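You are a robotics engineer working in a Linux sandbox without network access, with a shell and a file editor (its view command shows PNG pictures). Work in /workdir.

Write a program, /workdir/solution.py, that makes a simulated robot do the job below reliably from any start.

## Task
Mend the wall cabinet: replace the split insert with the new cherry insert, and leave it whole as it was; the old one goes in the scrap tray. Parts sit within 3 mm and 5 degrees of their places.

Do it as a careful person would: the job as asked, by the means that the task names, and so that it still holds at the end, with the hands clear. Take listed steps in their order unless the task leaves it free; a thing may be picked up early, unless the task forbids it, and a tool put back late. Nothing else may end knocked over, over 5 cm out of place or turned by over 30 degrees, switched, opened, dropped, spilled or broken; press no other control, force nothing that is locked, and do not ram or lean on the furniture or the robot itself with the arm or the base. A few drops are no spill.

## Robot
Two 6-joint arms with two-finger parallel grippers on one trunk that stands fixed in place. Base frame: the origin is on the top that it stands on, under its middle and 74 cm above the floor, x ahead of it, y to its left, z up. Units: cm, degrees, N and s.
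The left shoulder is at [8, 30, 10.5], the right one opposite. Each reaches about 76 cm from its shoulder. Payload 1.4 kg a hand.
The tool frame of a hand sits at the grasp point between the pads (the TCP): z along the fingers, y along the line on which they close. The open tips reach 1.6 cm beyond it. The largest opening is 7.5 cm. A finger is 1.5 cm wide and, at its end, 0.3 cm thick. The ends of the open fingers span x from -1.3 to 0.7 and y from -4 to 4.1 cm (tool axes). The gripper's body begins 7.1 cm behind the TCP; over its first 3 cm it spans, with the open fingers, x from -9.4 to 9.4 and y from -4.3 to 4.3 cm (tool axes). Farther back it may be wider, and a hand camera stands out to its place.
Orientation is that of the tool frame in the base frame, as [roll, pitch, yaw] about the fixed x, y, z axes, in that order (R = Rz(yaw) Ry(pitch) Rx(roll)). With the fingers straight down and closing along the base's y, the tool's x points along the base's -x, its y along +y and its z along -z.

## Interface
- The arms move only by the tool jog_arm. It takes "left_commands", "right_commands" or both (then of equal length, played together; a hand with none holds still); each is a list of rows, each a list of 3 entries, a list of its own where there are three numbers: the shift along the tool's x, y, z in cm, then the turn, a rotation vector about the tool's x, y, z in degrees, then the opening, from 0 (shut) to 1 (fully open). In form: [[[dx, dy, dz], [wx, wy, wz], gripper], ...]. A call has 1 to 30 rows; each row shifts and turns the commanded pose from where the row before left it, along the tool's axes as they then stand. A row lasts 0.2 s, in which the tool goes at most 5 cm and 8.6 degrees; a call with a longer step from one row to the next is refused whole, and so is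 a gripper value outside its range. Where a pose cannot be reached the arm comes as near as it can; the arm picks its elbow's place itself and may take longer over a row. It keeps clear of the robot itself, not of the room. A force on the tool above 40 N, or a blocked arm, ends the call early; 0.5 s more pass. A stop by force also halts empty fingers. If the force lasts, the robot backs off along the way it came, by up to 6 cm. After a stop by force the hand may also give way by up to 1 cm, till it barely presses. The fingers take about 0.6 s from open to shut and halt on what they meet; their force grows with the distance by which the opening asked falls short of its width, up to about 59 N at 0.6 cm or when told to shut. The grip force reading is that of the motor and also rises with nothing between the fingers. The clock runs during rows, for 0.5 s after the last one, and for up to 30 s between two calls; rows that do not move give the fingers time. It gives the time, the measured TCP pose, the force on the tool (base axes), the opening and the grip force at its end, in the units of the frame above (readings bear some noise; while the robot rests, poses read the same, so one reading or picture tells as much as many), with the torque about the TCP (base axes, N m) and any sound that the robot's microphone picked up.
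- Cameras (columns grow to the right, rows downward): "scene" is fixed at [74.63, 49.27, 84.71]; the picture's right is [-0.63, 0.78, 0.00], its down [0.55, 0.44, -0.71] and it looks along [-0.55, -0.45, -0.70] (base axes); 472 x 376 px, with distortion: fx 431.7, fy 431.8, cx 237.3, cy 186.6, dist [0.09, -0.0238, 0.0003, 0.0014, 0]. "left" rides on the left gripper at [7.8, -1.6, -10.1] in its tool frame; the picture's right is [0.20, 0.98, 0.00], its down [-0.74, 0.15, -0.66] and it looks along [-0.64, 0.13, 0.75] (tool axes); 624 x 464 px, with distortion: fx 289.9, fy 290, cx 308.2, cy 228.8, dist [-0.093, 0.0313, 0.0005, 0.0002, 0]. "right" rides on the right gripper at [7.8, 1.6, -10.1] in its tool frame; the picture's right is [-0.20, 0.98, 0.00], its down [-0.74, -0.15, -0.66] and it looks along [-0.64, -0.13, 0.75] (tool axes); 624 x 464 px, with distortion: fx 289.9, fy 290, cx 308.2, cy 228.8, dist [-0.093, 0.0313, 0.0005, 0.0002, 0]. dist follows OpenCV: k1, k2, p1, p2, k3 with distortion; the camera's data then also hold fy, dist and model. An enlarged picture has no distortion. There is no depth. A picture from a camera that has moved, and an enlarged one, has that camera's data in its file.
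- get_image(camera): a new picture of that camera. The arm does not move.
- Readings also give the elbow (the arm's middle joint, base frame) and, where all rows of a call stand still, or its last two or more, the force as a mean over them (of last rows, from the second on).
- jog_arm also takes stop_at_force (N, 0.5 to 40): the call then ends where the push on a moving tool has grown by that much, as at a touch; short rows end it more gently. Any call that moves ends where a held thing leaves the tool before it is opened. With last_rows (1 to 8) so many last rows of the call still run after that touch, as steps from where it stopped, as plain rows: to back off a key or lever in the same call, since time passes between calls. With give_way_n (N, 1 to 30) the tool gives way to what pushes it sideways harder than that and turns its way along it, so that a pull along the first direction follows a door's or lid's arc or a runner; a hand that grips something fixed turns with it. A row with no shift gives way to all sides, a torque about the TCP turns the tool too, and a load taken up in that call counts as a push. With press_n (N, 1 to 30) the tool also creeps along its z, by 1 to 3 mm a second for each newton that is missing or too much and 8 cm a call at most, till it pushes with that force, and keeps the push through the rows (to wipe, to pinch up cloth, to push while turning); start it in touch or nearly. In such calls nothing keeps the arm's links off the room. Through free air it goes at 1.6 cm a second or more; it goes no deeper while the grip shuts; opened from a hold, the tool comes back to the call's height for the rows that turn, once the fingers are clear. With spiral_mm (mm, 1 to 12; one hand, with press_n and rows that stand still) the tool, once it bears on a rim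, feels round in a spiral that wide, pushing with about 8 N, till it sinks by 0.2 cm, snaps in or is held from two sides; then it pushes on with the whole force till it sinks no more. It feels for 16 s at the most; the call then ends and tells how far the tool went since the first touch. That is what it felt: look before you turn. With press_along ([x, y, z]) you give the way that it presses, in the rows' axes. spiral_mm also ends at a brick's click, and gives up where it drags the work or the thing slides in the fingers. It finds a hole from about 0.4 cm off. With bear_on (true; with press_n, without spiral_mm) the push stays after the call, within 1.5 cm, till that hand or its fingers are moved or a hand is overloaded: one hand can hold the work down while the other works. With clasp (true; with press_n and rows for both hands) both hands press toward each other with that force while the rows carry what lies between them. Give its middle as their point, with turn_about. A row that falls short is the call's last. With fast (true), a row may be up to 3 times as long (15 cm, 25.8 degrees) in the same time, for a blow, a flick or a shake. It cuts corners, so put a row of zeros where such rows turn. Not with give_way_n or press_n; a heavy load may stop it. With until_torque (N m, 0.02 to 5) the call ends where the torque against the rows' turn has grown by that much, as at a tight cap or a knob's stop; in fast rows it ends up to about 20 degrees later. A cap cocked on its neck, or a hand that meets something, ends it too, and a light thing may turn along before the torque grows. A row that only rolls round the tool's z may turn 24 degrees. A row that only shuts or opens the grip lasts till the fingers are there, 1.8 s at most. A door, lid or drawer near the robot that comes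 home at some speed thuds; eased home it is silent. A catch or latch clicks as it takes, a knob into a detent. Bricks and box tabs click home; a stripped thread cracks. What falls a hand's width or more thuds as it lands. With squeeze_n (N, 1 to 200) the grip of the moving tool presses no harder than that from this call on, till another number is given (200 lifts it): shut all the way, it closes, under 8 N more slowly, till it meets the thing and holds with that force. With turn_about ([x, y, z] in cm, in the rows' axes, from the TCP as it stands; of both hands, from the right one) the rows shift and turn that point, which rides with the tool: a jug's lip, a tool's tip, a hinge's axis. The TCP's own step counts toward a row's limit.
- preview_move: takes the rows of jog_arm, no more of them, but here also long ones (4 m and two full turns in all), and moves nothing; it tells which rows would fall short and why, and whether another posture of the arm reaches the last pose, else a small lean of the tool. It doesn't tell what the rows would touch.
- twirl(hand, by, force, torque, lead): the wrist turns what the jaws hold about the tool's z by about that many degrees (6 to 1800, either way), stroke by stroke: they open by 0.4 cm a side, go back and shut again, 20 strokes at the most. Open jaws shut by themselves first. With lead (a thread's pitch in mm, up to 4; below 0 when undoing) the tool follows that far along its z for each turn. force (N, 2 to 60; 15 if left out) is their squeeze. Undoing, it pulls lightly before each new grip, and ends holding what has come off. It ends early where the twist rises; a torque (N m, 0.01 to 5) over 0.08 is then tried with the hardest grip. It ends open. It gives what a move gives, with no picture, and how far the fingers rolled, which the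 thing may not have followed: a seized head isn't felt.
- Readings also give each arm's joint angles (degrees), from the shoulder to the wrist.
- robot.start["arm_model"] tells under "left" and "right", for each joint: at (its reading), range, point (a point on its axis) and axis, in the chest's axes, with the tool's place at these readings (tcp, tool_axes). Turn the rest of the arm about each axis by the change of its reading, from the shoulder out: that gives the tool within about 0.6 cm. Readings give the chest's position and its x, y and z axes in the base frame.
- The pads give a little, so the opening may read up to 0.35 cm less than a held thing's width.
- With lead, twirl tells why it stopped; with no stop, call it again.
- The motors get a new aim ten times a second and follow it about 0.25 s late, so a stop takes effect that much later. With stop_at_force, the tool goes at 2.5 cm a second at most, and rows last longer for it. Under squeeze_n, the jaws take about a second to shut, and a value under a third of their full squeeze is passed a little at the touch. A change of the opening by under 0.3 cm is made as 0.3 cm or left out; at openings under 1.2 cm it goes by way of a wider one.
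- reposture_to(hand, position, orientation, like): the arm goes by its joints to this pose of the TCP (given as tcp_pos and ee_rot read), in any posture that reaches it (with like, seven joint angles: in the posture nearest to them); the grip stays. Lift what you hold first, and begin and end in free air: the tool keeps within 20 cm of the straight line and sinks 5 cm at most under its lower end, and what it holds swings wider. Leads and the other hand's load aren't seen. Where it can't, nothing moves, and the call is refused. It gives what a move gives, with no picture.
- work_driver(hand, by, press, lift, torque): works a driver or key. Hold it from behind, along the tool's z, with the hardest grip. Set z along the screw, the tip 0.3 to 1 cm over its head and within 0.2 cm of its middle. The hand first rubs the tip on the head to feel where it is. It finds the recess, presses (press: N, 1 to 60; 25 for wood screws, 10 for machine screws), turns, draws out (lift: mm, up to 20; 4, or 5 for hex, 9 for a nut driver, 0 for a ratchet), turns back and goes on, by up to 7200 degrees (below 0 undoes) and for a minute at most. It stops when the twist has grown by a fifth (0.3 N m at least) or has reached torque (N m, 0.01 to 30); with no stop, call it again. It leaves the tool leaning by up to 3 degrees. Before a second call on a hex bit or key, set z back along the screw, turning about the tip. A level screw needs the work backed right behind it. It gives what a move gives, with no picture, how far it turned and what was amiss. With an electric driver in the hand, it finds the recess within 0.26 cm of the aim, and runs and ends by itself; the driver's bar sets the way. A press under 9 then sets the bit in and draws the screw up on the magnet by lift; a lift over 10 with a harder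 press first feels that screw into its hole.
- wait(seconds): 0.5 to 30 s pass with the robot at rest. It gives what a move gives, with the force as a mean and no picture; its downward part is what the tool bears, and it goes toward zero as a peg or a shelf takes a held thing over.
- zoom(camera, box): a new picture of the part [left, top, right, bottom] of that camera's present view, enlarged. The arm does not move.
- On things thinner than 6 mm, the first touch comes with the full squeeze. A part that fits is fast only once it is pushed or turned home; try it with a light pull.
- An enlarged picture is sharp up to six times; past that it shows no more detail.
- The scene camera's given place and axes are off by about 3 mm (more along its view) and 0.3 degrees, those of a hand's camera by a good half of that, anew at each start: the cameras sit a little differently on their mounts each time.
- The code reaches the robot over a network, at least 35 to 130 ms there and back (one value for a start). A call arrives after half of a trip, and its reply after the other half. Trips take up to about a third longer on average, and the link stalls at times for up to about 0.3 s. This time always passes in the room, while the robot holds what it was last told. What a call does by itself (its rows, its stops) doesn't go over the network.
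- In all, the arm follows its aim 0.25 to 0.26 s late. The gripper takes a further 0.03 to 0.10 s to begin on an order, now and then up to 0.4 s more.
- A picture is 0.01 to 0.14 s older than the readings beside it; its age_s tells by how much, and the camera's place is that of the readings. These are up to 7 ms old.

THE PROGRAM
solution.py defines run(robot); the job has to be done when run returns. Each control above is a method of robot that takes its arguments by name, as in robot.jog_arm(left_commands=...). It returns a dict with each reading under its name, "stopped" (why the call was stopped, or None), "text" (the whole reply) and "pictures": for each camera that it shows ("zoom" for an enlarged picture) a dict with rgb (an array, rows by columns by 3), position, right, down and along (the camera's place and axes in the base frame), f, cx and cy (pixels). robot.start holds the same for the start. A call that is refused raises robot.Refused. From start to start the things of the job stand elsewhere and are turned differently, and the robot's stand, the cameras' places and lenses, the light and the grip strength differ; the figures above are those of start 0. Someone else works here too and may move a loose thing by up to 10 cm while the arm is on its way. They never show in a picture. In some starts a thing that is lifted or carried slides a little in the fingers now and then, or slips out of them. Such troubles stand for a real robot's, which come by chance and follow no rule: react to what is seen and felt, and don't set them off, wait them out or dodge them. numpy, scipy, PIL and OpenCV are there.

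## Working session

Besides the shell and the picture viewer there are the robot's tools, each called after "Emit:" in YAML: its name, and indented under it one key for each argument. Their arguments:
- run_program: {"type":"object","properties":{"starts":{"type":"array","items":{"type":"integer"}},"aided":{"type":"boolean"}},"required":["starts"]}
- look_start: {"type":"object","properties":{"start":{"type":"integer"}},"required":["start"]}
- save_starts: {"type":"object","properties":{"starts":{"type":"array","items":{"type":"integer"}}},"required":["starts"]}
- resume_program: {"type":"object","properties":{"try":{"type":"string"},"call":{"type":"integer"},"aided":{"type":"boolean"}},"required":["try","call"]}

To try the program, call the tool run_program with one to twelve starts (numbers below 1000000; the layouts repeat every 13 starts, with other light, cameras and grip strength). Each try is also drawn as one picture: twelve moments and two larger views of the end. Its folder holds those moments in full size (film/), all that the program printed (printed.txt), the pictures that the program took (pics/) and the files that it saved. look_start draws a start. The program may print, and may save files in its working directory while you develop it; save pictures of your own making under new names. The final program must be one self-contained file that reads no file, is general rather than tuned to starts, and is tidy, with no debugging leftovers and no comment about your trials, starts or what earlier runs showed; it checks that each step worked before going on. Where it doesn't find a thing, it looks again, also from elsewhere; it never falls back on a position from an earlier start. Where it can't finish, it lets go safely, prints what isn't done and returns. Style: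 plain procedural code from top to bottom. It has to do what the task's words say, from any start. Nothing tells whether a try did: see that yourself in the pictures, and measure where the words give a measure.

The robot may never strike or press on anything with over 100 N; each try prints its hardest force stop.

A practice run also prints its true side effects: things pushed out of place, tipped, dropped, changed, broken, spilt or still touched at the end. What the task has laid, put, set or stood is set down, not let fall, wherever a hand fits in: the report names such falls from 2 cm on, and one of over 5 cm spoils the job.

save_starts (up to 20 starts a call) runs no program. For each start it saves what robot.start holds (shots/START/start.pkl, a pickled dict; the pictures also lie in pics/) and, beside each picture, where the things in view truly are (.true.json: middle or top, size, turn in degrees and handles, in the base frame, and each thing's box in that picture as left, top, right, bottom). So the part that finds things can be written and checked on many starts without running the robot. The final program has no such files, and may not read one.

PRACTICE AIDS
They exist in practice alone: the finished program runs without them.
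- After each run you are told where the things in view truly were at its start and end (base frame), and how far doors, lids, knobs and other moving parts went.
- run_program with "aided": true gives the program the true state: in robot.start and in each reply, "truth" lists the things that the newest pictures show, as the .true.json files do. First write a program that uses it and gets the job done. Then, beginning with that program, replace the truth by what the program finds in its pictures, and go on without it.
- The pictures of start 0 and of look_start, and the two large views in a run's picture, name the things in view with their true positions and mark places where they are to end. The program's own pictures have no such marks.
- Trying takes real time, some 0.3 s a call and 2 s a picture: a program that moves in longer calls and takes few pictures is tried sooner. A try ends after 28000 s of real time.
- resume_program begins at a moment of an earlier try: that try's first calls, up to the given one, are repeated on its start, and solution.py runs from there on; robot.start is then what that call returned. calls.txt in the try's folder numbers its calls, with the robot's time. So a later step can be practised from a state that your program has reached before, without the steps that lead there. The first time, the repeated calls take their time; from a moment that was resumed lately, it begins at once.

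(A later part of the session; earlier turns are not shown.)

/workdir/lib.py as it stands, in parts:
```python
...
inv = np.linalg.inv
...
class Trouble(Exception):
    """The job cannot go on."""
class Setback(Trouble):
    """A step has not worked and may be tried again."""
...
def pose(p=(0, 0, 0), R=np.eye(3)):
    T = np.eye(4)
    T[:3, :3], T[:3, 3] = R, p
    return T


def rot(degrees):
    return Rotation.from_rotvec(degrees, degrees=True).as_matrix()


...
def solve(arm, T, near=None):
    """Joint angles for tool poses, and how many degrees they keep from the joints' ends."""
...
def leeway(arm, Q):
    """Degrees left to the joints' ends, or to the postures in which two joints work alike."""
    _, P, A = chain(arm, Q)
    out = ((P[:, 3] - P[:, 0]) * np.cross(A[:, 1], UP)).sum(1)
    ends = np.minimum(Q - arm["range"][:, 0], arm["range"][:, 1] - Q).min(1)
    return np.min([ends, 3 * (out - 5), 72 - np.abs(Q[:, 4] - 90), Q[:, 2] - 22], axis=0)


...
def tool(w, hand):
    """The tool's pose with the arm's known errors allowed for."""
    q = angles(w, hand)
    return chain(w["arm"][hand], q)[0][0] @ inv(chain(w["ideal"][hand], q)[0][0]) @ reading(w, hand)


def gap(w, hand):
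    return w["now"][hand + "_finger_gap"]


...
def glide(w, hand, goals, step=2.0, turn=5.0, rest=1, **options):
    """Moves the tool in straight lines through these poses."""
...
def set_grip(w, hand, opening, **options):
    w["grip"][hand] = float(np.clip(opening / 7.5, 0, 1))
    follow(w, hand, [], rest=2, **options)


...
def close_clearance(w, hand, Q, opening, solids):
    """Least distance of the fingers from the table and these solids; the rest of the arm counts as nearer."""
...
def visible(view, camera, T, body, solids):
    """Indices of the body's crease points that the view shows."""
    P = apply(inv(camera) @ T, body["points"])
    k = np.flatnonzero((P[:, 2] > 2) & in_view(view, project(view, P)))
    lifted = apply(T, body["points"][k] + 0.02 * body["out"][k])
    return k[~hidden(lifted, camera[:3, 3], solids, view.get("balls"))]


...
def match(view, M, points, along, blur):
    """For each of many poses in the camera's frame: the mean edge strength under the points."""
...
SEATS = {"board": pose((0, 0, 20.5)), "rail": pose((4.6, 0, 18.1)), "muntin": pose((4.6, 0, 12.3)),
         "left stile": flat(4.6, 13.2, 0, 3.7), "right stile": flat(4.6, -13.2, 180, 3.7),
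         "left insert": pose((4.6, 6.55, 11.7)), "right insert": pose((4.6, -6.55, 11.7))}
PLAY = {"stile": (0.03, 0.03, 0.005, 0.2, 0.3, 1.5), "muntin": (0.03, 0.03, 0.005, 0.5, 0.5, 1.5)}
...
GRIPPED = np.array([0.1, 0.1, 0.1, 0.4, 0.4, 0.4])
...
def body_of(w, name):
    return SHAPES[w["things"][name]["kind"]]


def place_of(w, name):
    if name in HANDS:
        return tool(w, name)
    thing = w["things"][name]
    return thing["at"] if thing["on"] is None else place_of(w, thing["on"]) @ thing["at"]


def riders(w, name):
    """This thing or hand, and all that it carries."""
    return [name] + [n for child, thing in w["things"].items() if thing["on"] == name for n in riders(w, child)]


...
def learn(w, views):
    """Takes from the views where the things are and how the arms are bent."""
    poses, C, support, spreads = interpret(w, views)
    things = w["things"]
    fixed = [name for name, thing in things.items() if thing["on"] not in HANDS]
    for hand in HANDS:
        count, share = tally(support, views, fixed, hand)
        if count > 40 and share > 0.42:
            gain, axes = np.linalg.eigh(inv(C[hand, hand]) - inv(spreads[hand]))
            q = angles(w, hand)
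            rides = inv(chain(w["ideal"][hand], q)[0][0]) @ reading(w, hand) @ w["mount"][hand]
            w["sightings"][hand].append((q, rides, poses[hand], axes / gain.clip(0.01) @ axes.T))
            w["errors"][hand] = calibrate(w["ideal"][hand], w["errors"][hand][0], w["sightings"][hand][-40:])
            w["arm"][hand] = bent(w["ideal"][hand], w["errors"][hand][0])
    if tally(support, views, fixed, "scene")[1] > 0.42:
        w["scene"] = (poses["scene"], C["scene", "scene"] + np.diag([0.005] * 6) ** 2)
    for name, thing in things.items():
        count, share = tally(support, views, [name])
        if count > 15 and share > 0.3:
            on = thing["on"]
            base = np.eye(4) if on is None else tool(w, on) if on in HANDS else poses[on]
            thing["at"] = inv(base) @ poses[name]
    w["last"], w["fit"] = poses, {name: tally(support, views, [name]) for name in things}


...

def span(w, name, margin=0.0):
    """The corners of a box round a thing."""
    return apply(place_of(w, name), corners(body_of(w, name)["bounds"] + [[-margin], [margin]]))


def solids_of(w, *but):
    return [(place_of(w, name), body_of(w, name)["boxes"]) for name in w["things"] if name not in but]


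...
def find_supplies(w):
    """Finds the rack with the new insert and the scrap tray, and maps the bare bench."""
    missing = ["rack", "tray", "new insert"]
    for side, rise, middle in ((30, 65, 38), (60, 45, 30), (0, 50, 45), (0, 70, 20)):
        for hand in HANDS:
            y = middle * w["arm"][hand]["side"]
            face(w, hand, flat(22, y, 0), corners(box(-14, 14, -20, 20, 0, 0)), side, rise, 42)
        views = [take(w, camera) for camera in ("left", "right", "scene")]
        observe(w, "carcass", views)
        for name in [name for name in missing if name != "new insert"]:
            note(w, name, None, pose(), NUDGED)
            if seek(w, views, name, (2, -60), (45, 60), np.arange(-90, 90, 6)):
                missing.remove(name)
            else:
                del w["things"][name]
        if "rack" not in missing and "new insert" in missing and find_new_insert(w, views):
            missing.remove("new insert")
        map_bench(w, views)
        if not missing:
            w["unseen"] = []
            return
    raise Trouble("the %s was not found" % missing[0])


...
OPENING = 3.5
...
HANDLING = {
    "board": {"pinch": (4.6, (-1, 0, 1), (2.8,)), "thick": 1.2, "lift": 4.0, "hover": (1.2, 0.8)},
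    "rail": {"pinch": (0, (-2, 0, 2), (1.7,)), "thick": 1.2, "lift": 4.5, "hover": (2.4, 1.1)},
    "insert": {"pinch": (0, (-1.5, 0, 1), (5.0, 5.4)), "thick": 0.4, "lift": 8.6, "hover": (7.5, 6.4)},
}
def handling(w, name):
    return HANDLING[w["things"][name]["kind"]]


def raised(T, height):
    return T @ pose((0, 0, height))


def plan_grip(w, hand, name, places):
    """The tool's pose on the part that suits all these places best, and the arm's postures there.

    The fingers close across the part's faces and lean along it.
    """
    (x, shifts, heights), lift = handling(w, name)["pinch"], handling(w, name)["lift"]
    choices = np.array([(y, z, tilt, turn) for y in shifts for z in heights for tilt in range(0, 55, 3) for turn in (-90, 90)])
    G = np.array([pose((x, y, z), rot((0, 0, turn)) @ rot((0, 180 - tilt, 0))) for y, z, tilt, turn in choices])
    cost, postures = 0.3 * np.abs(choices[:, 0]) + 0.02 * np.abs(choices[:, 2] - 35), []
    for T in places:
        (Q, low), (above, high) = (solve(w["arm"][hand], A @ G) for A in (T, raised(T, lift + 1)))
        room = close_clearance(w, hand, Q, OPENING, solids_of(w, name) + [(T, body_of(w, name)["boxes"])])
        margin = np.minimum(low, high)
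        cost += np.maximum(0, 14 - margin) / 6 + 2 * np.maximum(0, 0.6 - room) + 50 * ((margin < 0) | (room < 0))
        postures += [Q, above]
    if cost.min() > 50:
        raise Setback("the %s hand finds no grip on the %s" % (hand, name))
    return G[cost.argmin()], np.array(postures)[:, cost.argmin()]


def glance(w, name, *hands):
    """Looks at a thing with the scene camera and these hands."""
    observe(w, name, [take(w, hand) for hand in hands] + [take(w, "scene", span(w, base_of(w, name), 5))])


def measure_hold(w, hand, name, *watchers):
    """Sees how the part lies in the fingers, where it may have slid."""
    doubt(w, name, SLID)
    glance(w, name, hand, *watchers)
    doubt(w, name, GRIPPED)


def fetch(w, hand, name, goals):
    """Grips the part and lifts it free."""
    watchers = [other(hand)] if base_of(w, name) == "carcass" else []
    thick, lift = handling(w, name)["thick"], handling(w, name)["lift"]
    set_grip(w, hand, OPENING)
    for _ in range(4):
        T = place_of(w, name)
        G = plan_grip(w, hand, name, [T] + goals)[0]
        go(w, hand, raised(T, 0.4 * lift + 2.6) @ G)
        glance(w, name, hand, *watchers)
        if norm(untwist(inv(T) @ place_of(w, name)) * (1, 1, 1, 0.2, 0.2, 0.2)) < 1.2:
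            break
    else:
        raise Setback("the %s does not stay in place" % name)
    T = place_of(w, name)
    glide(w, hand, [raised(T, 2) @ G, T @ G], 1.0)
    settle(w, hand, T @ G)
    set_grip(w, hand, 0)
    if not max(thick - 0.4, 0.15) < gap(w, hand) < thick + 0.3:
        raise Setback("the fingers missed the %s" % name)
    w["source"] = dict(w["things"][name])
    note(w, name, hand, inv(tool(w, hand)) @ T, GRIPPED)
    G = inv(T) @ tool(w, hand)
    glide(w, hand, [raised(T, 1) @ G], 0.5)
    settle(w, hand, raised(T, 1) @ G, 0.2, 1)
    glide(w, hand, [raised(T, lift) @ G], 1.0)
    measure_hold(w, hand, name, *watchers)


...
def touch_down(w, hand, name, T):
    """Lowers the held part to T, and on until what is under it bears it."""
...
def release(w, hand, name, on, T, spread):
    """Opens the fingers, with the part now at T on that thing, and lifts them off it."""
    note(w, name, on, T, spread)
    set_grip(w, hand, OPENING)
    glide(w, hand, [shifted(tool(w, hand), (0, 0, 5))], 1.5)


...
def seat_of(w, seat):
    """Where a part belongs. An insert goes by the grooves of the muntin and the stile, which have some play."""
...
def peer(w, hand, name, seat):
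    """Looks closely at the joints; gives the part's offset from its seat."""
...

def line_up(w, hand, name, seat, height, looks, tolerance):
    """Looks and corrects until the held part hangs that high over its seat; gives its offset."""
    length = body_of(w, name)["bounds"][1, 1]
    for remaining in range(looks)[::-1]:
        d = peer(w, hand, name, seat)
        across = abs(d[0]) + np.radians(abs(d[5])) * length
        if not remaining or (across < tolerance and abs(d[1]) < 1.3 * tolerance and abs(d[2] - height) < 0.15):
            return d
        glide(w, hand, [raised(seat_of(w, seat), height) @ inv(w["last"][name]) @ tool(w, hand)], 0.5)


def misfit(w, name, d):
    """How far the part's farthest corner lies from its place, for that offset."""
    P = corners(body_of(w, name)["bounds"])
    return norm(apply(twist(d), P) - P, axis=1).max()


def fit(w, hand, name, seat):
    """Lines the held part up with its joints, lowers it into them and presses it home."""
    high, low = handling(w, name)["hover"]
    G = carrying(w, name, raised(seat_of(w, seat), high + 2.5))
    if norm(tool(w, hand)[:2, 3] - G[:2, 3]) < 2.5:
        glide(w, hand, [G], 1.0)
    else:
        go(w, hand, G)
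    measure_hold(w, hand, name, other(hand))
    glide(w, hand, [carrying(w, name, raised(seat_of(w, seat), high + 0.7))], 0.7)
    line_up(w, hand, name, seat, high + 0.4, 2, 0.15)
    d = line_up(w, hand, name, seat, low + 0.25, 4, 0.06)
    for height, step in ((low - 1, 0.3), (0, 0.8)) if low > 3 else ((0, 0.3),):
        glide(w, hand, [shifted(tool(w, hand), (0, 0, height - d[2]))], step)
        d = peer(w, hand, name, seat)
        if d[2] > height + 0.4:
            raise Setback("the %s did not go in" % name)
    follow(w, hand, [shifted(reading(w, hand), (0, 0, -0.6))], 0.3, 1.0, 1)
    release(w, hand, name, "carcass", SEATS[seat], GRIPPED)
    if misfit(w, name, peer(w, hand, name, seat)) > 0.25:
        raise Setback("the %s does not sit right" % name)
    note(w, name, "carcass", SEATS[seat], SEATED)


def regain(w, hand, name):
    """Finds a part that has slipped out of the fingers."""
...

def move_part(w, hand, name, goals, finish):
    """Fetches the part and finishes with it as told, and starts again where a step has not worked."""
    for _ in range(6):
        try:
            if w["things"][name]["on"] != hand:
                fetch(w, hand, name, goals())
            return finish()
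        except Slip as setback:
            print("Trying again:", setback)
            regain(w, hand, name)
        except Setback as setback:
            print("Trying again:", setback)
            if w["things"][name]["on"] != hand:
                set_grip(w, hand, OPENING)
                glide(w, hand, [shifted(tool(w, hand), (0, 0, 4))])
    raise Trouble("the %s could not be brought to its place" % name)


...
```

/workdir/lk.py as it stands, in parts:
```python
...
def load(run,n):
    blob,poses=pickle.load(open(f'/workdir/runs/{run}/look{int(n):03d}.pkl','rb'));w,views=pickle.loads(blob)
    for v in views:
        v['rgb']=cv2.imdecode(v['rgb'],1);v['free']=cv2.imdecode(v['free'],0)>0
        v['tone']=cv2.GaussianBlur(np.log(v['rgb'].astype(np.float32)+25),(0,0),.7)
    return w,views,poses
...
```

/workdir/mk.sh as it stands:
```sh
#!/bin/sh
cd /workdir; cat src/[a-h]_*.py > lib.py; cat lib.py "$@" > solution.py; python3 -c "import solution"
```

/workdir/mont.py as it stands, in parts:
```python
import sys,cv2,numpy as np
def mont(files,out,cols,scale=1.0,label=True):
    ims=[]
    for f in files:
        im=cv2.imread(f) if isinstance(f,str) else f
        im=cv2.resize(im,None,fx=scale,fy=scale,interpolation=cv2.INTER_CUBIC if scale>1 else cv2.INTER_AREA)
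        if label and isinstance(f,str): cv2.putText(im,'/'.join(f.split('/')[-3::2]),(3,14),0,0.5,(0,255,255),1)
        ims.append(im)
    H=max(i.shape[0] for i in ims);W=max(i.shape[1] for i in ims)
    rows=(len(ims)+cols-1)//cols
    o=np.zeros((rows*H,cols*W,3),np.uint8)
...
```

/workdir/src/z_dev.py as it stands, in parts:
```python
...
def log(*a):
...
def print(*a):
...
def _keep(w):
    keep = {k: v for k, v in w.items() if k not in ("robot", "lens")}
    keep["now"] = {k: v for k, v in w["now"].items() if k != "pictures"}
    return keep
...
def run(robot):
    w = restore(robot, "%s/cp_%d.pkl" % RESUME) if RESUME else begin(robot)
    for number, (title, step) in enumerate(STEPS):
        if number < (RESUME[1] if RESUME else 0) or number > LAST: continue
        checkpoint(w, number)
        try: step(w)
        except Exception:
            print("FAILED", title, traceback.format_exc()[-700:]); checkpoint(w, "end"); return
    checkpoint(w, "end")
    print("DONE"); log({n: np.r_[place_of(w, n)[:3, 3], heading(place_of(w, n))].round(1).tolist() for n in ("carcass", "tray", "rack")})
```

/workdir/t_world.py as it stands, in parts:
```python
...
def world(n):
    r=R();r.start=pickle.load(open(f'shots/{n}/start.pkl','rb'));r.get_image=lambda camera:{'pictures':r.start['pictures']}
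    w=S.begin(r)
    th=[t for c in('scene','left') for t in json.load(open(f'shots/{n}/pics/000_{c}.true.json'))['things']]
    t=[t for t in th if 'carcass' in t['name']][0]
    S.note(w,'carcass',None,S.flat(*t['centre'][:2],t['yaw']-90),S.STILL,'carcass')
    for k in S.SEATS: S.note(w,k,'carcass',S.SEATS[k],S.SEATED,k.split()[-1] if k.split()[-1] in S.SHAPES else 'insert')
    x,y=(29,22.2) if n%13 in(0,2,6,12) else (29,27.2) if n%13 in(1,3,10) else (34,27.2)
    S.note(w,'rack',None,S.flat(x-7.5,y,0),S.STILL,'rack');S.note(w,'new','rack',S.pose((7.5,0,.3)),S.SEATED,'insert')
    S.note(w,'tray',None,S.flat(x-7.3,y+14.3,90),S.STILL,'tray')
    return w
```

```bash
cd /workdir && python3 - <<'EOF'
s=open('src/f_hand.py').read()
s=s.replace('"rail": {"pinch": (0, (-2, 0, 2), (1.7,))','"rail": {"pinch": (0, (-4, -2.5, 2.5, 4), (1.85,))')
a=s.index('def plan_grip');b=s.index('def glance')
s=s[:a]+'''def lift_at(w, name, T):
    """How far the part has to rise to come free of this place."""
    return handling(w, name)["lift"] if T[2, 3] > 8 else 3.5


def plan_grip(w, hand, name, places):
    """The tool's pose on the part that suits all these places best, and the arm's postures there.

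    The fingers close across the part's faces, lean along it, and pinch nothing else.
    """
    x, shifts, heights = handling(w, name)["pinch"]
    choices = np.array([(y, z, tilt, turn) for y in shifts for z in heights for tilt in range(0, 55, 3) for turn in (-90, 90)])
    G = np.array([pose((x, y, z), rot((0, 0, turn)) @ rot((0, 180 - tilt, 0))) for y, z, tilt, turn in choices])
    cost, postures = 0.3 * np.abs(choices[:, 0]) + 0.02 * np.abs(choices[:, 2] - 35), []
    for T in places:
        (Q, low), (above, high) = (solve(w["arm"][hand], A @ G) for A in (T, raised(T, lift_at(w, name, T) + 1)))
        room = np.minimum(close_clearance(w, hand, Q, OPENING, solids_of(w, name) + [(T, body_of(w, name)["boxes"])]),
                          close_clearance(w, hand, Q, handling(w, name)["thick"], solids_of(w, name)))
        margin = np.minimum(low, high)
        cost += np.maximum(0, 14 - margin) / 6 + 4 * np.maximum(0, 0.6 - room) + 50 * ((margin < 0) | (room < 0))
        postures += [Q, above]
    if cost.min() > 50:
        raise Setback("the %s hand finds no grip on the %s" % (hand, name))
    return G[cost.argmin()], np.array(postures)[:, cost.argmin()]


'''+s[b:]
s=s.replace('''    thick, lift = handling(w, name)["thick"], handling(w, name)["lift"]
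''','''    thick, lift = handling(w, name)["thick"], lift_at(w, name, place_of(w, name))
''')
s=s.replace('''    measure_hold(w, hand, name, *watchers)


def carrying''','''    measure_hold(w, hand, name, *watchers)
    stuck = watchers and came_along(w, w["last"][name] @ inv(T))
    if stuck:
        touch_down(w, hand, name, T)
        release(w, hand, name, w["source"]["on"], w["source"]["at"], GRIPPED)
        raise Setback("the %s came up with the %s" % (stuck, name))


def came_along(w, move):
    """A part of the cabinet that the last look shows to have made that move, if there is one."""
    for name in riders(w, "carcass"):
        stayed, moved = (edge_score(w, name, T) for T in (w["last"][name], move @ w["last"][name]))
        if moved > stayed + 0.1:
            return name
    return None


def carrying''')
a=s.index('def line_up');b=s.index('def misfit')
s=s[:a]+'''def line_up(w, hand, name, seat, height, tolerance):
    """Corrects and looks until the held part hangs that high over its seat; gives its offset."""
    length = body_of(w, name)["bounds"][1, 1]
    for look in range(5):
        glide(w, hand, [raised(seat_of(w, seat), height) @ inv(w["last"][name]) @ tool(w, hand)], 0.4)
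        d = peer(w, hand, name, seat)
        error = max(abs(d[0]) + np.radians(abs(d[5])) * length, abs(d[1]), abs(d[2] - height) / 3)
        if error < tolerance * (1 + 0.2 * look):
            break
        if look and max(d[2] - height, np.radians(abs(d[3])) * length) > 0.4:
            raise Setback("the %s has caught on the way in" % name)
    return d


'''+s[b:]
s=s.replace('''    glide(w, hand, [carrying(w, name, raised(seat_of(w, seat), high + 0.7))], 0.7)
    line_up(w, hand, name, seat, high + 0.4, 2, 0.15)
    d = line_up(w, hand, name, seat, low + 0.25, 4, 0.06)
''','''    line_up(w, hand, name, seat, high + 0.45, handling(w, name)["slack"])
    d = line_up(w, hand, name, seat, low + 0.25, 0.07)
''')
s=s.replace('"hover": (1.2, 0.8)}','"hover": (1.2, 0.8), "slack": 0.2}').replace('"hover": (2.4, 1.1)}','"hover": (2.4, 1.1), "slack": 0.07}').replace('"hover": (7.5, 6.4)}','"hover": (7.5, 6.4), "slack": 0.1}')
s=s.replace('raised(seat_of(w, seat), high + 2.5))','raised(seat_of(w, seat), high + 2))')
a=s.index('def move_part')
s=s[:a]+'''def move_part(w, hand, name, goals, finish):
    """Fetches the part and finishes with it as told, and starts again where a step has not worked."""
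    slipped = False
    for attempt in range(7):
        try:
            if slipped:
                regain(w, hand, name)
                slipped = False
            if w["things"][name]["on"] != hand:
                fetch(w, hand, name, goals())
            return finish()
        except Setback as setback:
            print("Trying again: %s." % setback)
            slipped = slipped or isinstance(setback, Slip)
    raise Trouble("the %s could not be brought to its place" % name)
'''
s=s.replace('''    if not max(thick - 0.4, 0.15) < gap(w, hand) < thick + 0.3:
''','''    if not max(thick - 0.4, 0.15) < gap(w, hand) < thick + 0.3:
        set_grip(w, hand, OPENING)
        glide(w, hand, [raised(T, 5) @ G])
''')
open('src/f_hand.py','w').write(s)
s=open('src/d_world.py').read()
s=s.replace('''    w["last"], w["fit"] = poses, {''','''    w["views"], w["last"] = views, poses
    w["fit"] = {''')
s=s.replace('''def span(''','''def edge_score(w, name, T):
    """The mean edge strength, in the last look, along a thing that is supposed to lie at T."""
    body = body_of(w, name)
    solids = [(T if n == name else w["last"][n], body_of(w, n)["boxes"]) for n in w["things"]]
    total, count = 2.0, 10
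    for view in w["views"]:
        camera = w["last"][view["camera"]]
        k = visible(view, camera, T, body, solids)
        if len(k):
            total += len(k) * match(view, (inv(camera) @ T)[None], body["points"][k], body["along"][k], 1)[0]
            count += len(k)
    return total / count


def span(''')
open('src/d_world.py','w').write(s)
s=open('src/z_dev.py').read()
s=s.replace('("robot", "lens")','("robot", "lens", "views")')
open('src/z_dev.py','w').write(s)
EOF
./mk.sh src/z_dev.py; cat > /tmp/t.py <<'EOF'
import sys;sys.path.insert(0,'/workdir')
from lk import *
from lib import *
for run,n,name in(('016_start1',12,'rail'),('016_start8',12,'rail'),('016_start102',12,'rail'),('016_start102',8,'board'),('016_start8',8,'board'),('016_start102',17,'left insert')):
    w,views,poses=load(run,n);w['views']=views;w['last']=poses
    mv=poses[name]@inv(poses['carcass']@SEATS[name])
    print(run,n,*['%s %.2f/%.2f'%(k,edge_score(w,k,poses[k]),edge_score(w,k,mv@poses[k])) for k in riders(w,'carcass')])
from t_world import world
for n in range(13):
    w=world(n);w['things'].pop('board')
    G,Q=plan_grip(w,'right','rail',[place_of(w,'rail')]);print(n,G[:3,3],np.degrees(np.arccos(-G[2,2])).round(),leeway(w['arm']['right'],Q).round(),end=' ')
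    w['things'].pop('rail');T=place_of(w,'left insert');w['things'].pop('left insert')
    G,Q=plan_grip(w,'left','new insert',[place_of(w,'new insert'),T]);print(G[:3,3],np.degrees(np.arccos(-G[2,2])).round(),leeway(w['arm']['left'],Q).round())
EOF
sed -i "s/,S.STILL,'carcass')/,S.STILL)/; s/,S.SEATED,k.split().*$/,S.SEATED)/; s/,S.STILL,'rack')/,S.STILL)/; s/'new','rack',S.pose((7.5,0,.3)),S.SEATED,'insert')/'new insert','rack',S.pose((7.5,0,.3)),S.SEATED)/; s/,S.STILL,'tray')/,S.STILL)/" t_world.py; python3 /tmp/t.py
```

```text
016_start1 12 carcass 0.54/0.28 muntin 0.33/0.57 left stile 0.52/0.35 right stile 0.45/0.31 left insert 0.55/0.22 right insert 0.53/0.14
016_start8 12 carcass 0.55/0.34 muntin 0.39/0.54 left stile 0.53/0.35 right stile 0.46/0.31 left insert 0.46/0.43 right insert 0.54/0.28
016_start102 12 carcass 0.57/0.24 muntin 0.51/0.21 left stile 0.45/0.26 right stile 0.53/0.21 left insert 0.64/0.16 right insert 0.61/0.13
016_start102 8 carcass 0.54/0.19 rail 0.54/0.29 muntin 0.56/0.17 left stile 0.49/0.08 right stile 0.60/0.18 left insert 0.20/0.36 right insert 0.20/0.11
016_start8 8 carcass 0.51/0.32 rail 0.45/0.08 muntin 0.32/0.12 left stile 0.54/0.16 right stile 0.22/0.15 left insert 0.20/0.37 right insert 0.20/0.17
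016_start102 17 carcass 0.60/0.23 muntin 0.59/0.06 left stile 0.54/0.37 right stile 0.50/0.22 right insert 0.63/0.09
0 [0.   2.5  1.85] 36.0 [27. 13.] [0. 0. 5.] 36.0 [33. 22. 37. 15.]
1 [0.   2.5  1.85] 36.0 [33. 20.] [0. 0. 5.] 42.0 [11. 11. 36. 14.]
2 [0.   2.5  1.85] 36.0 [28. 14.] [0. 0. 5.] 39.0 [30. 22. 39. 16.]
3 [0.   2.5  1.85] 36.0 [32. 19.] [0. 0. 5.] 42.0 [12. 11. 37. 15.]
4 [0.   2.5  1.85] 36.0 [32. 19.] [0. 0. 5.] 39.0 [17. 14. 35. 13.]
5 [0.   2.5  1.85] 36.0 [27. 13.] [0. 0. 5.] 36.0 [19. 15. 35. 14.]
6 [0.   2.5  1.85] 36.0 [21.  8.] [0. 0. 5.] 36.0 [33. 22. 42. 20.]
7 [0.   2.5  1.85] 36.0 [36. 22.] [0. 0. 5.] 39.0 [17. 14. 23.  1.]
8 [0.   2.5  1.85] 36.0 [36. 23.] [0. 0. 5.] 45.0 [12. 11. 24.  1.]
9 [0.   2.5  1.85] 36.0 [23.  9.] [0. 0. 5.] 36.0 [19. 15. 39. 18.]
10 [0.   2.5  1.85] 36.0 [30. 17.] [0. 0. 5.] 36.0 [18. 14. 37. 15.]
11 [0.   2.5  1.85] 36.0 [35. 22.] [0. 0. 5.] 42.0 [14. 13. 28.  7.]
12 [0.   2.5  1.85] 36.0 [30. 17.] [0. 0. 5.] 39.0 [30. 22. 37. 15.]
```

```bash
cd /workdir && sed -i 's/if moved > stayed + 0.1:/if moved > max(stayed + 0.1, 0.45):/' src/f_hand.py && sed -i 's/traceback.format_exc()\[-700:\]/traceback.format_exc()[-300:]/' src/z_dev.py && ./mk.sh src/z_dev.py
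```

```text
(no output)
```

Emit:
run_program:
  starts: [1,8,7,5,6,9]

```text
start 1: the program ran to its end; ended at 642 s after 366 calls; force stops 0; side effects: none; picture: runs/017_start1/film.png
truly, at the start (base frame, cm): wall cabinet carcass middle [16.2, -1.0, 10.7], turned 83.0 degrees; long rail middle [20.8, -1.6, 2.2], turned 83.0 degrees; long rail middle [20.8, -1.6, 19.6], turned 83.0 degrees; tenoned rail middle [20.8, -1.6, 10.9], turned 83.0 degrees; long stile middle [19.2, -14.7, 10.9], turned -97.0 degrees; short muntin middle [20.8, -1.6, 6.6], turned 83.0 degrees; long stile middle [22.4, 11.5, 10.9], turned 83.0 degrees; short muntin middle [20.8, -1.6, 15.2], turned 83.0 degrees; cherry insert middle [20.0, -8.1, 6.5], turned 83.0 degrees; cherry insert middle [21.6, 4.9, 6.5], turned 83.0 degrees; cherry insert middle [20.0, -8.1, 15.1], turned 83.0 degrees; cherry insert middle [29.0, 27.2, 3.7], turned 90.0 degrees; cabinet top board middle [16.2, -1.0, 22.4], turned 83.0 degrees; split insert middle [21.6, 4.9, 15.1], turned 83.0 degrees; scrap tray top [21.7, 41.5, 0.4], turned 90.0 degrees; scrap tray middle [21.7, 41.5, 1.1], turned 90.0 degrees
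truly, at the end (base frame, cm): wall cabinet carcass middle [16.2, -1.4, 10.7], turned 83.0 degrees; long rail middle [20.7, -1.9, 2.2], turned 83.0 degrees; long rail middle [20.7, -1.9, 19.6], turned 83.0 degrees; tenoned rail middle [20.7, -1.9, 10.9], turned 83.0 degrees; long stile middle [19.1, -15.0, 10.9], turned -95.0 degrees; short muntin middle [20.7, -1.9, 6.6], turned 83.0 degrees; long stile middle [22.3, 11.2, 10.9], turned 83.0 degrees; short muntin middle [20.7, -1.9, 15.2], turned 83.0 degrees; cherry insert middle [19.9, -8.4, 6.5], turned 83.0 degrees; cherry insert middle [21.5, 4.6, 6.5], turned 83.0 degrees; cherry insert middle [19.9, -8.4, 15.1], turned 83.0 degrees; cherry insert middle [21.5, 4.5, 15.1], turned 83.0 degrees; cabinet top board middle [16.1, -1.4, 22.4], turned 83.0 degrees; split insert middle [21.7, 40.5, 0.6], turned 180.0 degrees; scrap tray top [21.7, 41.5, 0.4], turned 90.0 degrees; scrap tray middle [21.7, 41.5, 1.1], turned 90.0 degrees
Trying again: the rail has caught on the way in.
DONE

start 8: the program ran to its end; ended at 334 s after 134 calls; force stops 0; side effects: wc insert3 is still touched; picture: runs/017_start8/film.png
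truly, at the start (base frame, cm): wall cabinet carcass middle [17.7, -0.5, 10.7], turned 67.0 degrees; long rail middle [21.9, -2.3, 2.2], turned 67.0 degrees; tenoned rail middle [21.9, -2.3, 10.9], turned 67.0 degrees; long stile middle [16.6, -14.4, 10.9], turned -113.0 degrees; short muntin middle [21.9, -2.3, 6.6], turned 67.0 degrees; long stile middle [27.1, 9.8, 10.9], turned 67.0 degrees; short muntin middle [21.9, -2.3, 15.2], turned 67.0 degrees; cherry insert middle [19.3, -8.3, 6.5], turned 67.0 degrees; cherry insert middle [24.5, 3.7, 6.5], turned 67.0 degrees; cherry insert middle [19.3, -8.3, 15.1], turned 67.0 degrees; cherry insert middle [34.0, 27.2, 3.7], turned 90.0 degrees; cabinet top board middle [17.7, -0.5, 22.4], turned 67.0 degrees; split insert middle [24.5, 3.7, 15.1], turned 67.0 degrees; scrap tray top [26.7, 41.5, 0.4], turned 90.0 degrees; scrap tray middle [26.7, 41.5, 1.1], turned 90.0 degrees; cotton rag middle [62.0, -68.5, 14.3], its own corners [[74.4, -55.6, 14.1], [50.3, -55.8, 14.2], [49.8, -81.3, 14.1], [74.5, -81.4, 14.2]], 96% lying open
truly, at the end (base frame, cm): wall cabinet carcass middle [17.6, -0.9, 10.7], turned 66.0 degrees; long rail middle [21.8, -2.8, 2.2], turned 66.0 degrees; long rail middle [18.7, -46.2, 2.7], turned 1.0 degrees; tenoned rail middle [21.8, -2.8, 10.9], turned 66.0 degrees; long stile middle [16.5, -14.8, 10.9], turned -114.0 degrees; short muntin middle [21.8, -2.8, 6.6], turned 66.0 degrees; long stile middle [27.2, 9.3, 10.9], turned 64.0 degrees; short muntin middle [21.8, -2.8, 15.2], turned 68.0 degrees; cherry insert middle [19.2, -8.8, 6.5], turned 66.0 degrees; cherry insert middle [24.4, 3.2, 6.5], turned 66.0 degrees; cherry insert middle [19.2, -8.8, 15.1], turned 66.0 degrees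; cherry insert middle [33.8, 27.2, 7.1], turned 90.0 degrees; shelf unit middle [19.8, 5.4, 5.8], turned 66.0 degrees; cabinet top board middle [18.8, -48.0, 1.9], turned 1.0 degrees; split insert middle [26.6, 40.5, 0.6], turned 180.0 degrees; scrap tray top [26.7, 41.5, 0.4], turned 90.0 degrees
Trying again: the left arm cannot reach that far.
Trying again: the left arm cannot reach that far.
Trying again: the left arm cannot reach that far.
Trying again: the left arm cannot reach that far.
Trying again: the left arm cannot reach that far.
Trying again: the left arm cannot reach that far.
Trying again: the left arm cannot reach that far.
FAILED fit the new insert it(w, hand, name, seat))
    ~~~~~~~~~^^^^^^^^^^^^^^^^^^^^^^^^^^^^^^^^^^^^^^^^^^^^^^^^^^^^^^^^^^^^^^^^^^^^^^^^^^^^^
  File "solution.py", line 1456, in move_part
    raise Trouble("the %s could not be brought to its place" % name)
<run_path>.Trouble: the new insert could not be brought to its place

start 7: the program ran to its end; ended at 555 s after 301 calls; force stops 0; side effects: none; picture: runs/017_start7/film.png
truly, at the start (base frame, cm): wall cabinet carcass middle [16.4, 2.3, 10.7], turned 73.0 degrees; long rail middle [20.8, 1.0, 2.2], turned 73.0 degrees; long rail middle [20.8, 1.0, 19.6], turned 73.0 degrees; tenoned rail middle [20.8, 1.0, 10.9], turned 73.0 degrees; long stile middle [16.9, -11.7, 10.9], turned -107.0 degrees; short muntin middle [20.8, 1.0, 6.6], turned 73.0 degrees; long stile middle [24.6, 13.6, 10.9], turned 73.0 degrees; short muntin middle [20.8, 1.0, 15.2], turned 73.0 degrees; cherry insert middle [18.8, -5.3, 6.5], turned 73.0 degrees; cherry insert middle [22.7, 7.2, 6.5], turned 73.0 degrees; cherry insert middle [18.8, -5.3, 15.1], turned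 73.0 degrees; cherry insert middle [34.0, 27.2, 3.7], turned 90.0 degrees; cabinet top board middle [16.4, 2.3, 22.4], turned 73.0 degrees; split insert middle [22.7, 7.2, 15.1], turned 73.0 degrees; scrap tray top [26.7, 41.5, 0.4], turned 90.0 degrees; scrap tray middle [26.7, 41.5, 1.1], turned 90.0 degrees
truly, at the end (base frame, cm): wall cabinet carcass middle [16.3, 2.0, 10.7], turned 73.0 degrees; long rail middle [20.7, 0.7, 2.2], turned 73.0 degrees; long rail middle [20.7, 0.7, 19.6], turned 73.0 degrees; tenoned rail middle [20.7, 0.7, 10.9], turned 73.0 degrees; long stile middle [16.8, -11.9, 10.9], turned -106.0 degrees; short muntin middle [20.7, 0.7, 6.6], turned 73.0 degrees; long stile middle [24.6, 13.3, 10.9], turned 72.0 degrees; short muntin middle [20.7, 0.7, 15.2], turned 73.0 degrees; cherry insert middle [18.7, -5.6, 6.5], turned 73.0 degrees; cherry insert middle [22.6, 6.9, 6.5], turned 73.0 degrees; cherry insert middle [18.8, -5.6, 15.1], turned 73.0 degrees; cherry insert middle [22.7, 6.9, 15.1], turned 73.0 degrees; cabinet top board middle [16.3, 2.1, 22.4], turned 73.0 degrees; split insert middle [26.6, 40.6, 0.6], turned 180.0 degrees; scrap tray middle [26.7, 41.6, 1.1], turned 90.0 degrees
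DONE

start 5: the program ran to its end; ended at 565 s after 323 calls; force stops 0; side effects: none; picture: runs/017_start5/film.png
truly, at the start (base frame, cm): wall cabinet carcass middle [17.3, 0.6, 10.7], turned 102.0 degrees; long rail middle [21.8, 1.6, 2.2], turned 102.0 degrees; long rail middle [21.8, 1.6, 19.6], turned 102.0 degrees; tenoned rail middle [21.8, 1.6, 10.9], turned 102.0 degrees; short muntin middle [21.8, 1.6, 6.6], turned 102.0 degrees; long stile middle [19.1, 14.5, 10.9], turned 102.0 degrees; short muntin middle [21.8, 1.6, 15.2], turned 102.0 degrees; cherry insert middle [23.1, -4.8, 6.5], turned 102.0 degrees; cherry insert middle [20.4, 8.0, 6.5], turned 102.0 degrees; cherry insert middle [23.1, -4.8, 15.1], turned 102.0 degrees; cherry insert middle [34.0, 27.2, 3.7], turned 90.0 degrees; cabinet top board middle [17.3, 0.6, 22.4], turned 102.0 degrees; split insert middle [20.4, 8.0, 15.1], turned 102.0 degrees; scrap tray top [26.7, 41.5, 0.4], turned 90.0 degrees; scrap tray middle [26.7, 41.5, 1.1], turned 90.0 degrees; cotton rag middle [62.0, -68.5, 14.3], its own corners [[74.4, -55.6, 14.1], [50.3, -55.8, 14.2], [49.8, -81.3, 14.1], [74.5, -81.4, 14.2]], 96% lying open
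truly, at the end (base frame, cm): wall cabinet carcass middle [17.3, 0.3, 10.7], turned 102.0 degrees; long rail middle [21.8, 1.3, 2.2], turned 102.0 degrees; long rail middle [21.8, 1.3, 19.6], turned 102.0 degrees; tenoned rail middle [21.8, 1.3, 10.9], turned 102.0 degrees; long stile middle [24.5, -11.6, 10.9], turned -78.0 degrees; short muntin middle [21.8, 1.3, 6.6], turned 102.0 degrees; long stile middle [19.1, 14.2, 10.9], turned 101.0 degrees; short muntin middle [21.8, 1.3, 15.2], turned 101.0 degrees; cherry insert middle [23.1, -5.1, 6.5], turned 102.0 degrees; cherry insert middle [20.4, 7.6, 6.5], turned 102.0 degrees; cherry insert middle [23.1, -5.2, 15.1], turned 102.0 degrees; cherry insert middle [20.5, 7.7, 15.1], turned 102.0 degrees; cabinet top board middle [17.3, 0.3, 22.4], turned 102.0 degrees; split insert middle [26.9, 40.5, 0.6], turned 180.0 degrees; scrap tray top [26.7, 41.5, 0.4], turned 90.0 degrees; scrap tray middle [26.7, 41.5, 1.1], turned 90.0 degrees
DONE

start 6: the program ran to its end; ended at 136 s after 41 calls; force stops 0; side effects: wc top is still touched; picture: runs/017_start6/film.png
truly, at the start (base frame, cm): wall cabinet carcass middle [17.8, -7.3, 10.7], turned 104.0 degrees; long rail middle [22.3, -6.2, 2.2], turned 104.0 degrees; long rail middle [22.3, -6.2, 19.6], turned 104.0 degrees; tenoned rail middle [22.3, -6.2, 10.9], turned 104.0 degrees; long stile middle [25.6, -18.9, 10.9], turned -76.0 degrees; long stile middle [19.0, 6.6, 10.9], turned 104.0 degrees; short muntin middle [22.3, -6.2, 15.2], turned 104.0 degrees; cherry insert middle [23.9, -12.5, 6.5], turned 104.0 degrees; cherry insert middle [23.9, -12.5, 15.1], turned 104.0 degrees; cherry insert middle [29.0, 22.2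, 3.7], turned 90.0 degrees; cabinet top board middle [17.8, -7.3, 22.4], turned 104.0 degrees; split insert middle [20.6, 0.2, 15.1], turned 104.0 degrees; scrap tray middle [21.7, 36.5, 1.1], turned 90.0 degrees; duster middle [15.0, 63.9, 1.9], its own corners [[3.6, 60.3, 0.1], [13.1, 63.7, 0.1], [24.8, 75.0, 0.1], [16.6, 56.1, 0.1]], 27% lying open
truly, at the end (base frame, cm): wall cabinet carcass middle [17.9, -7.4, 10.7], turned 104.0 degrees; long rail middle [22.3, -6.2, 2.2], turned 104.0 degrees; long rail middle [22.3, -6.2, 19.6], turned 104.0 degrees; tenoned rail middle [22.3, -6.2, 10.9], turned 104.0 degrees; long stile middle [25.6, -19.0, 10.9], turned -76.0 degrees; short muntin middle [22.3, -6.2, 6.6], turned 104.0 degrees; long stile middle [19.0, 6.5, 10.9], turned 104.0 degrees; short muntin middle [22.3, -6.2, 15.2], turned 104.0 degrees; cherry insert middle [24.0, -12.6, 6.5], turned 104.0 degrees; cherry insert middle [20.7, 0.1, 6.5], turned 104.0 degrees; cherry insert middle [24.0, -12.6, 15.1], turned 104.0 degrees; cherry insert middle [29.0, 22.2, 3.7], turned 90.0 degrees; cabinet top board middle [17.9, -7.7, 26.3], turned 104.0 degrees; split insert middle [20.7, 0.1, 15.1], turned 104.0 degrees; scrap tray middle [21.7, 36.5, 1.1], turned 90.0 degrees
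Trying again: no free way for the right arm.
Trying again: no free way for the right arm.
Trying again: no free way for the right arm.
Trying again: no free way for the right arm.
Trying again: no free way for the right arm.
Trying again: no free way for the right arm.
Trying again: no free way for the right arm.
FAILED take off the top board  hand, "board", None, spot))
    ~~~~~~~~~^^^^^^^^^^^^^^^^^^^^^^^^^^^^^^^^^^^^^^^^^^^^^^^^^^^^^^^^^^^^^^^^^^^^^^^^^^^^^^
  File "solution.py", line 1456, in move_part
    raise Trouble("the %s could not be brought to its place" % name)
<run_path>.Trouble: the board could not be brought to its place

start 9: the program ran to its end; ended at 385 s after 199 calls; force stops 0; side effects: none; picture: runs/017_start9/film.png
truly, at the start (base frame, cm): wall cabinet carcass middle [17.5, -2.2, 10.7], turned 107.0 degrees; long rail middle [21.9, -0.8, 2.2], turned 107.0 degrees; tenoned rail middle [21.9, -0.8, 10.9], turned 107.0 degrees; long stile middle [25.7, -13.5, 10.9], turned -73.0 degrees; short muntin middle [21.9, -0.8, 6.6], turned 107.0 degrees; long stile middle [18.0, 11.8, 10.9], turned 107.0 degrees; short muntin middle [21.9, -0.8, 15.2], turned 107.0 degrees; cherry insert middle [23.8, -7.1, 6.5], turned 107.0 degrees; cherry insert middle [19.9, 5.4, 6.5], turned 107.0 degrees; cherry insert middle [23.8, -7.1, 15.1], turned 107.0 degrees; cherry insert middle [34.0, 27.2, 3.7], turned 90.0 degrees; cabinet top board middle [17.5, -2.2, 22.4], turned 107.0 degrees; split insert middle [19.9, 5.4, 15.1], turned 107.0 degrees; scrap tray top [26.7, 41.5, 0.4], turned 90.0 degrees; scrap tray middle [26.7, 41.5, 1.1], turned 90.0 degrees; cotton rag middle [62.0, -68.5, 14.3], its own corners [[74.4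, -55.6, 14.1], [50.3, -55.8, 14.2], [49.8, -81.3, 14.1], [74.5, -81.4, 14.2]], 96% lying open
truly, at the end (base frame, cm): wall cabinet carcass middle [17.5, -2.3, 10.7], turned 107.0 degrees; long rail middle [21.9, -0.9, 2.2], turned 107.0 degrees; long rail middle [19.6, -46.8, 2.7], turned -8.0 degrees; tenoned rail middle [21.9, -0.9, 10.9], turned 107.0 degrees; long stile middle [25.7, -13.5, 10.9], turned -73.0 degrees; short muntin middle [21.9, -0.9, 6.6], turned 107.0 degrees; long stile middle [18.1, 11.8, 10.9], turned 107.0 degrees; short muntin middle [21.9, -0.9, 15.2], turned 107.0 degrees; cherry insert middle [20.0, 5.3, 6.5], turned 107.0 degrees; cherry insert middle [23.8, -7.2, 15.1], turned 107.0 degrees; cherry insert middle [34.0, 27.2, 3.7], turned 90.0 degrees; shelf unit middle [15.0, 4.0, 5.8], turned 107.0 degrees; cabinet top board middle [19.3, -48.3, 1.9], turned -8.0 degrees; split insert middle [26.5, 40.5, 0.6], turned 180.0 degrees; scrap tray middle [26.7, 41.5, 1.1], turned 90.0 degrees; duster middle [20.0, 68.9, 1.9], its own corners [[8.6, 65.3, 0.1], [18.1, 68.7, 0.1], [29.8, 80.0, 0.1], [21.6, 61.1, 0.1]], 27% lying open
Trying again: the fingers missed the new insert.
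Trying again: the fingers missed the new insert.
Trying again: the fingers missed the new insert.
Trying again: the fingers missed the new insert.
Trying again: the fingers missed the new insert.
Trying again: the fingers missed the new insert.
Trying again: the fingers missed the new insert.
FAILED fit the new insert it(w, hand, name, seat))
    ~~~~~~~~~^^^^^^^^^^^^^^^^^^^^^^^^^^^^^^^^^^^^^^^^^^^^^^^^^^^^^^^^^^^^^^^^^^^^^^^^^^^^^
  File "solution.py", line 1456, in move_part
    raise Trouble("the %s could not be brought to its place" % name)
<run_path>.Trouble: the new insert could not be brought to its place
```

```bash
cd /workdir && cat > lg.sh <<'EOF'
#!/bin/sh
# lg.sh run from to
sed -n "/$2/,/$3/p" /workdir/runs/$1/log.txt | sed 's/array//g; s/np\.//g; s/  */ /g' | cut -c1-190
EOF
chmod +x lg.sh; ./lg.sh 017_start9 'L003' 'step 1'; ./lg.sh 017_start9 'step 3' 'Trying' | head -14; echo; ./lg.sh 017_start8 'step 3' 'Trying' | head -16; python3 lk.py -o 017_start9 6:0 21 
```

```text
 L003 t36 c14 3.3s L1044/0.63(0.0,0.1) R769/0.63(0.5,0.6) S888/0.85 | car1386/0.72 boa1108/0.68
 crack_depth ('left insert', 0.44)
 crack_depth ('right insert', 0.06)
 L004 t62 c21 2.7s L79/0.76(0.2,0.5) R118/0.77(0.3,0.3) S341/0.86 | car365/0.82 boa148/0.84
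 sweep [(1.38, 26.4, 26.9, 0.0), (1.17, 31.4, 27.0, 0.8), (1.12, 26.4, 27.2, 6.8)]
 L005 t62 c21 1.8s L515/0.74(0.9,1.2) R118/0.68(0.0,0.1) S472/0.83 | car365/0.78 boa148/0.83 rac566/0.75
 seek ('rack', True_, ([26.34, 26.73, 0. , -0. , 0. , 0.19]))
 sweep [(1.27, 26.6, 41.1, -90.0), (1.25, 26.8, 41.0, 89.2), (1.11, 26.9, 41.1, 83.2)]
 L006 t62 c21 2.1s L727/0.73(0.2,0.2) R118/0.65(0.0,0.0) S553/0.82 | car365/0.77 boa148/0.83 rac566/0.75 tra292/0.73
 seek ('tray', True_, ([ 26.57, 41.07, -0. , -0. , -0. , -90.25]))
 find_new_insert (True_, ([ 2.5 , 0. , 0.3 , -0. , 1.52, -0.19]))
== step 1 call 21 t 61.7
== step 3 call 86 t 221.4
 plan_grip ('left insert', ([0., 0., 5.]), 36, ([38., 17.]))
 plan_grip ('left insert', ([0., 0., 5.]), 36, ([38., 17.]))
 L016 t253 c97 2.6s L841/0.61(0.4,0.2) R1036/0.60(0.1,0.3) S738/0.74 | car968/0.69 boa119/0.44 rai42/0.27 lin163/0.72 rin78/0.67 rac583/0.66 tra37/0.29 nin96/0.08
 L017 t265 c107 3.9s L907/0.61(0.1,0.4) R1218/0.64(0.0,0.3) S1059/0.84 | car1299/0.72 boa78/0.51 rai39/0.43 lin248/0.79 rin98/0.70 rac644/0.76 nin93/0.10
 hold left insert [ 0.07 -0.08 0.08 0.34 0.05 0.07] gap 0.32
 L018 t281 c112 2.2s L484/0.40(0.4,0.8) S844/0.58 | lin214/0.73 rac465/0.61 tra458/0.51 nin191/0.06
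 hold left insert [-0.48 -0.18 -0.06 -0.35 1.18 -0.11] gap 0.32
 L019 t281 c114 1.3s L463/0.25(0.7,0.5) S890/0.67 | lin201/0.57 rac507/0.62 tra465/0.58 nin180/0.08
 L020 t296 c123 2.1s L403/0.57(0.4,0.6) S925/0.69 | lin139/0.95 rac518/0.57 tra535/0.80 nin135/0.08
== step 4 call 123 t 295.9
 plan_grip ('new insert', ([0., 0., 5.]), 36, ([19., 12., 38., 16.]))
 L021 t306 c128 1.2s L829/0.56(0.3,0.3) S976/0.79 | car706/0.77 boa22/0.26 rai13/0.17 lin18/0.99 rac694/0.68 tra83/0.90 nin142/0.06
Trying again: the fingers missed the new insert.

== step 3 call 85 t 232.9
 plan_grip ('left insert', ([0. , 0. , 5.4]), 48, ([23., 0.]))
 plan_grip ('left insert', ([0. , 0. , 5.4]), 48, ([23., 0.]))
 L016 t269 c96 2.5s L814/0.64(0.8,0.2) R1467/0.72(0.5,0.7) S788/0.66 | car1454/0.69 boa120/0.55 rai62/0.91 lin160/0.74 rin138/0.86 rac217/0.68 tra186/0.51 nin57/0.77
 L017 t280 c104 4.8s L812/0.66(0.1,0.2) R1681/0.69(0.1,0.1) S983/0.74 | car1706/0.74 boa82/0.78 rai41/0.91 lin238/0.74 rin132/0.85 rac200/0.69 tra186/0.49 nin57/0.77
 hold left insert [-0.02 0.06 0.14 0.23 0.66 -0.12] gap 0.34
 L018 t296 c109 2.1s L426/0.57(0.3,0.2) S824/0.66 | car16/0.10 lin178/0.79 rac438/0.55 tra431/0.67 nin186/0.63
 hold left insert [ 0.01 0.07 -0.13 -0.28 -0.35 0.15] gap 0.34
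 L019 t296 c111 1.3s L448/0.56(0.1,0.3) S963/0.70 | car81/0.22 lin171/0.79 rac514/0.70 tra412/0.64 nin203/0.62
 L020 t312 c120 2.0s L337/0.65(0.0,0.1) S1031/0.70 | car81/0.21 lin115/0.97 rac471/0.70 tra493/0.68 nin176/0.74
== step 4 call 120 t 311.8
 plan_grip ('new insert', ([0., 0., 5.]), 48, ([10., 10., 23., 1.]))
 L021 t323 c125 1.2s L509/0.70(0.2,0.5) S1080/0.75 | car608/0.68 lin29/0.97 rac587/0.80 tra137/0.73 nin139/0.70
 L022 t333 c134 2.5s L532/0.67(0.1,0.2) S862/0.57 | car330/0.44 boa26/0.67 rai16/0.00 lin27/0.97 rac721/0.68 tra98/0.76 nin131/0.48
 hold new insert [ 0.12 0.25 -2.01 1.82 0.13 0.9 ] gap 0.34
Trying again: the left arm cannot reach that far.
```

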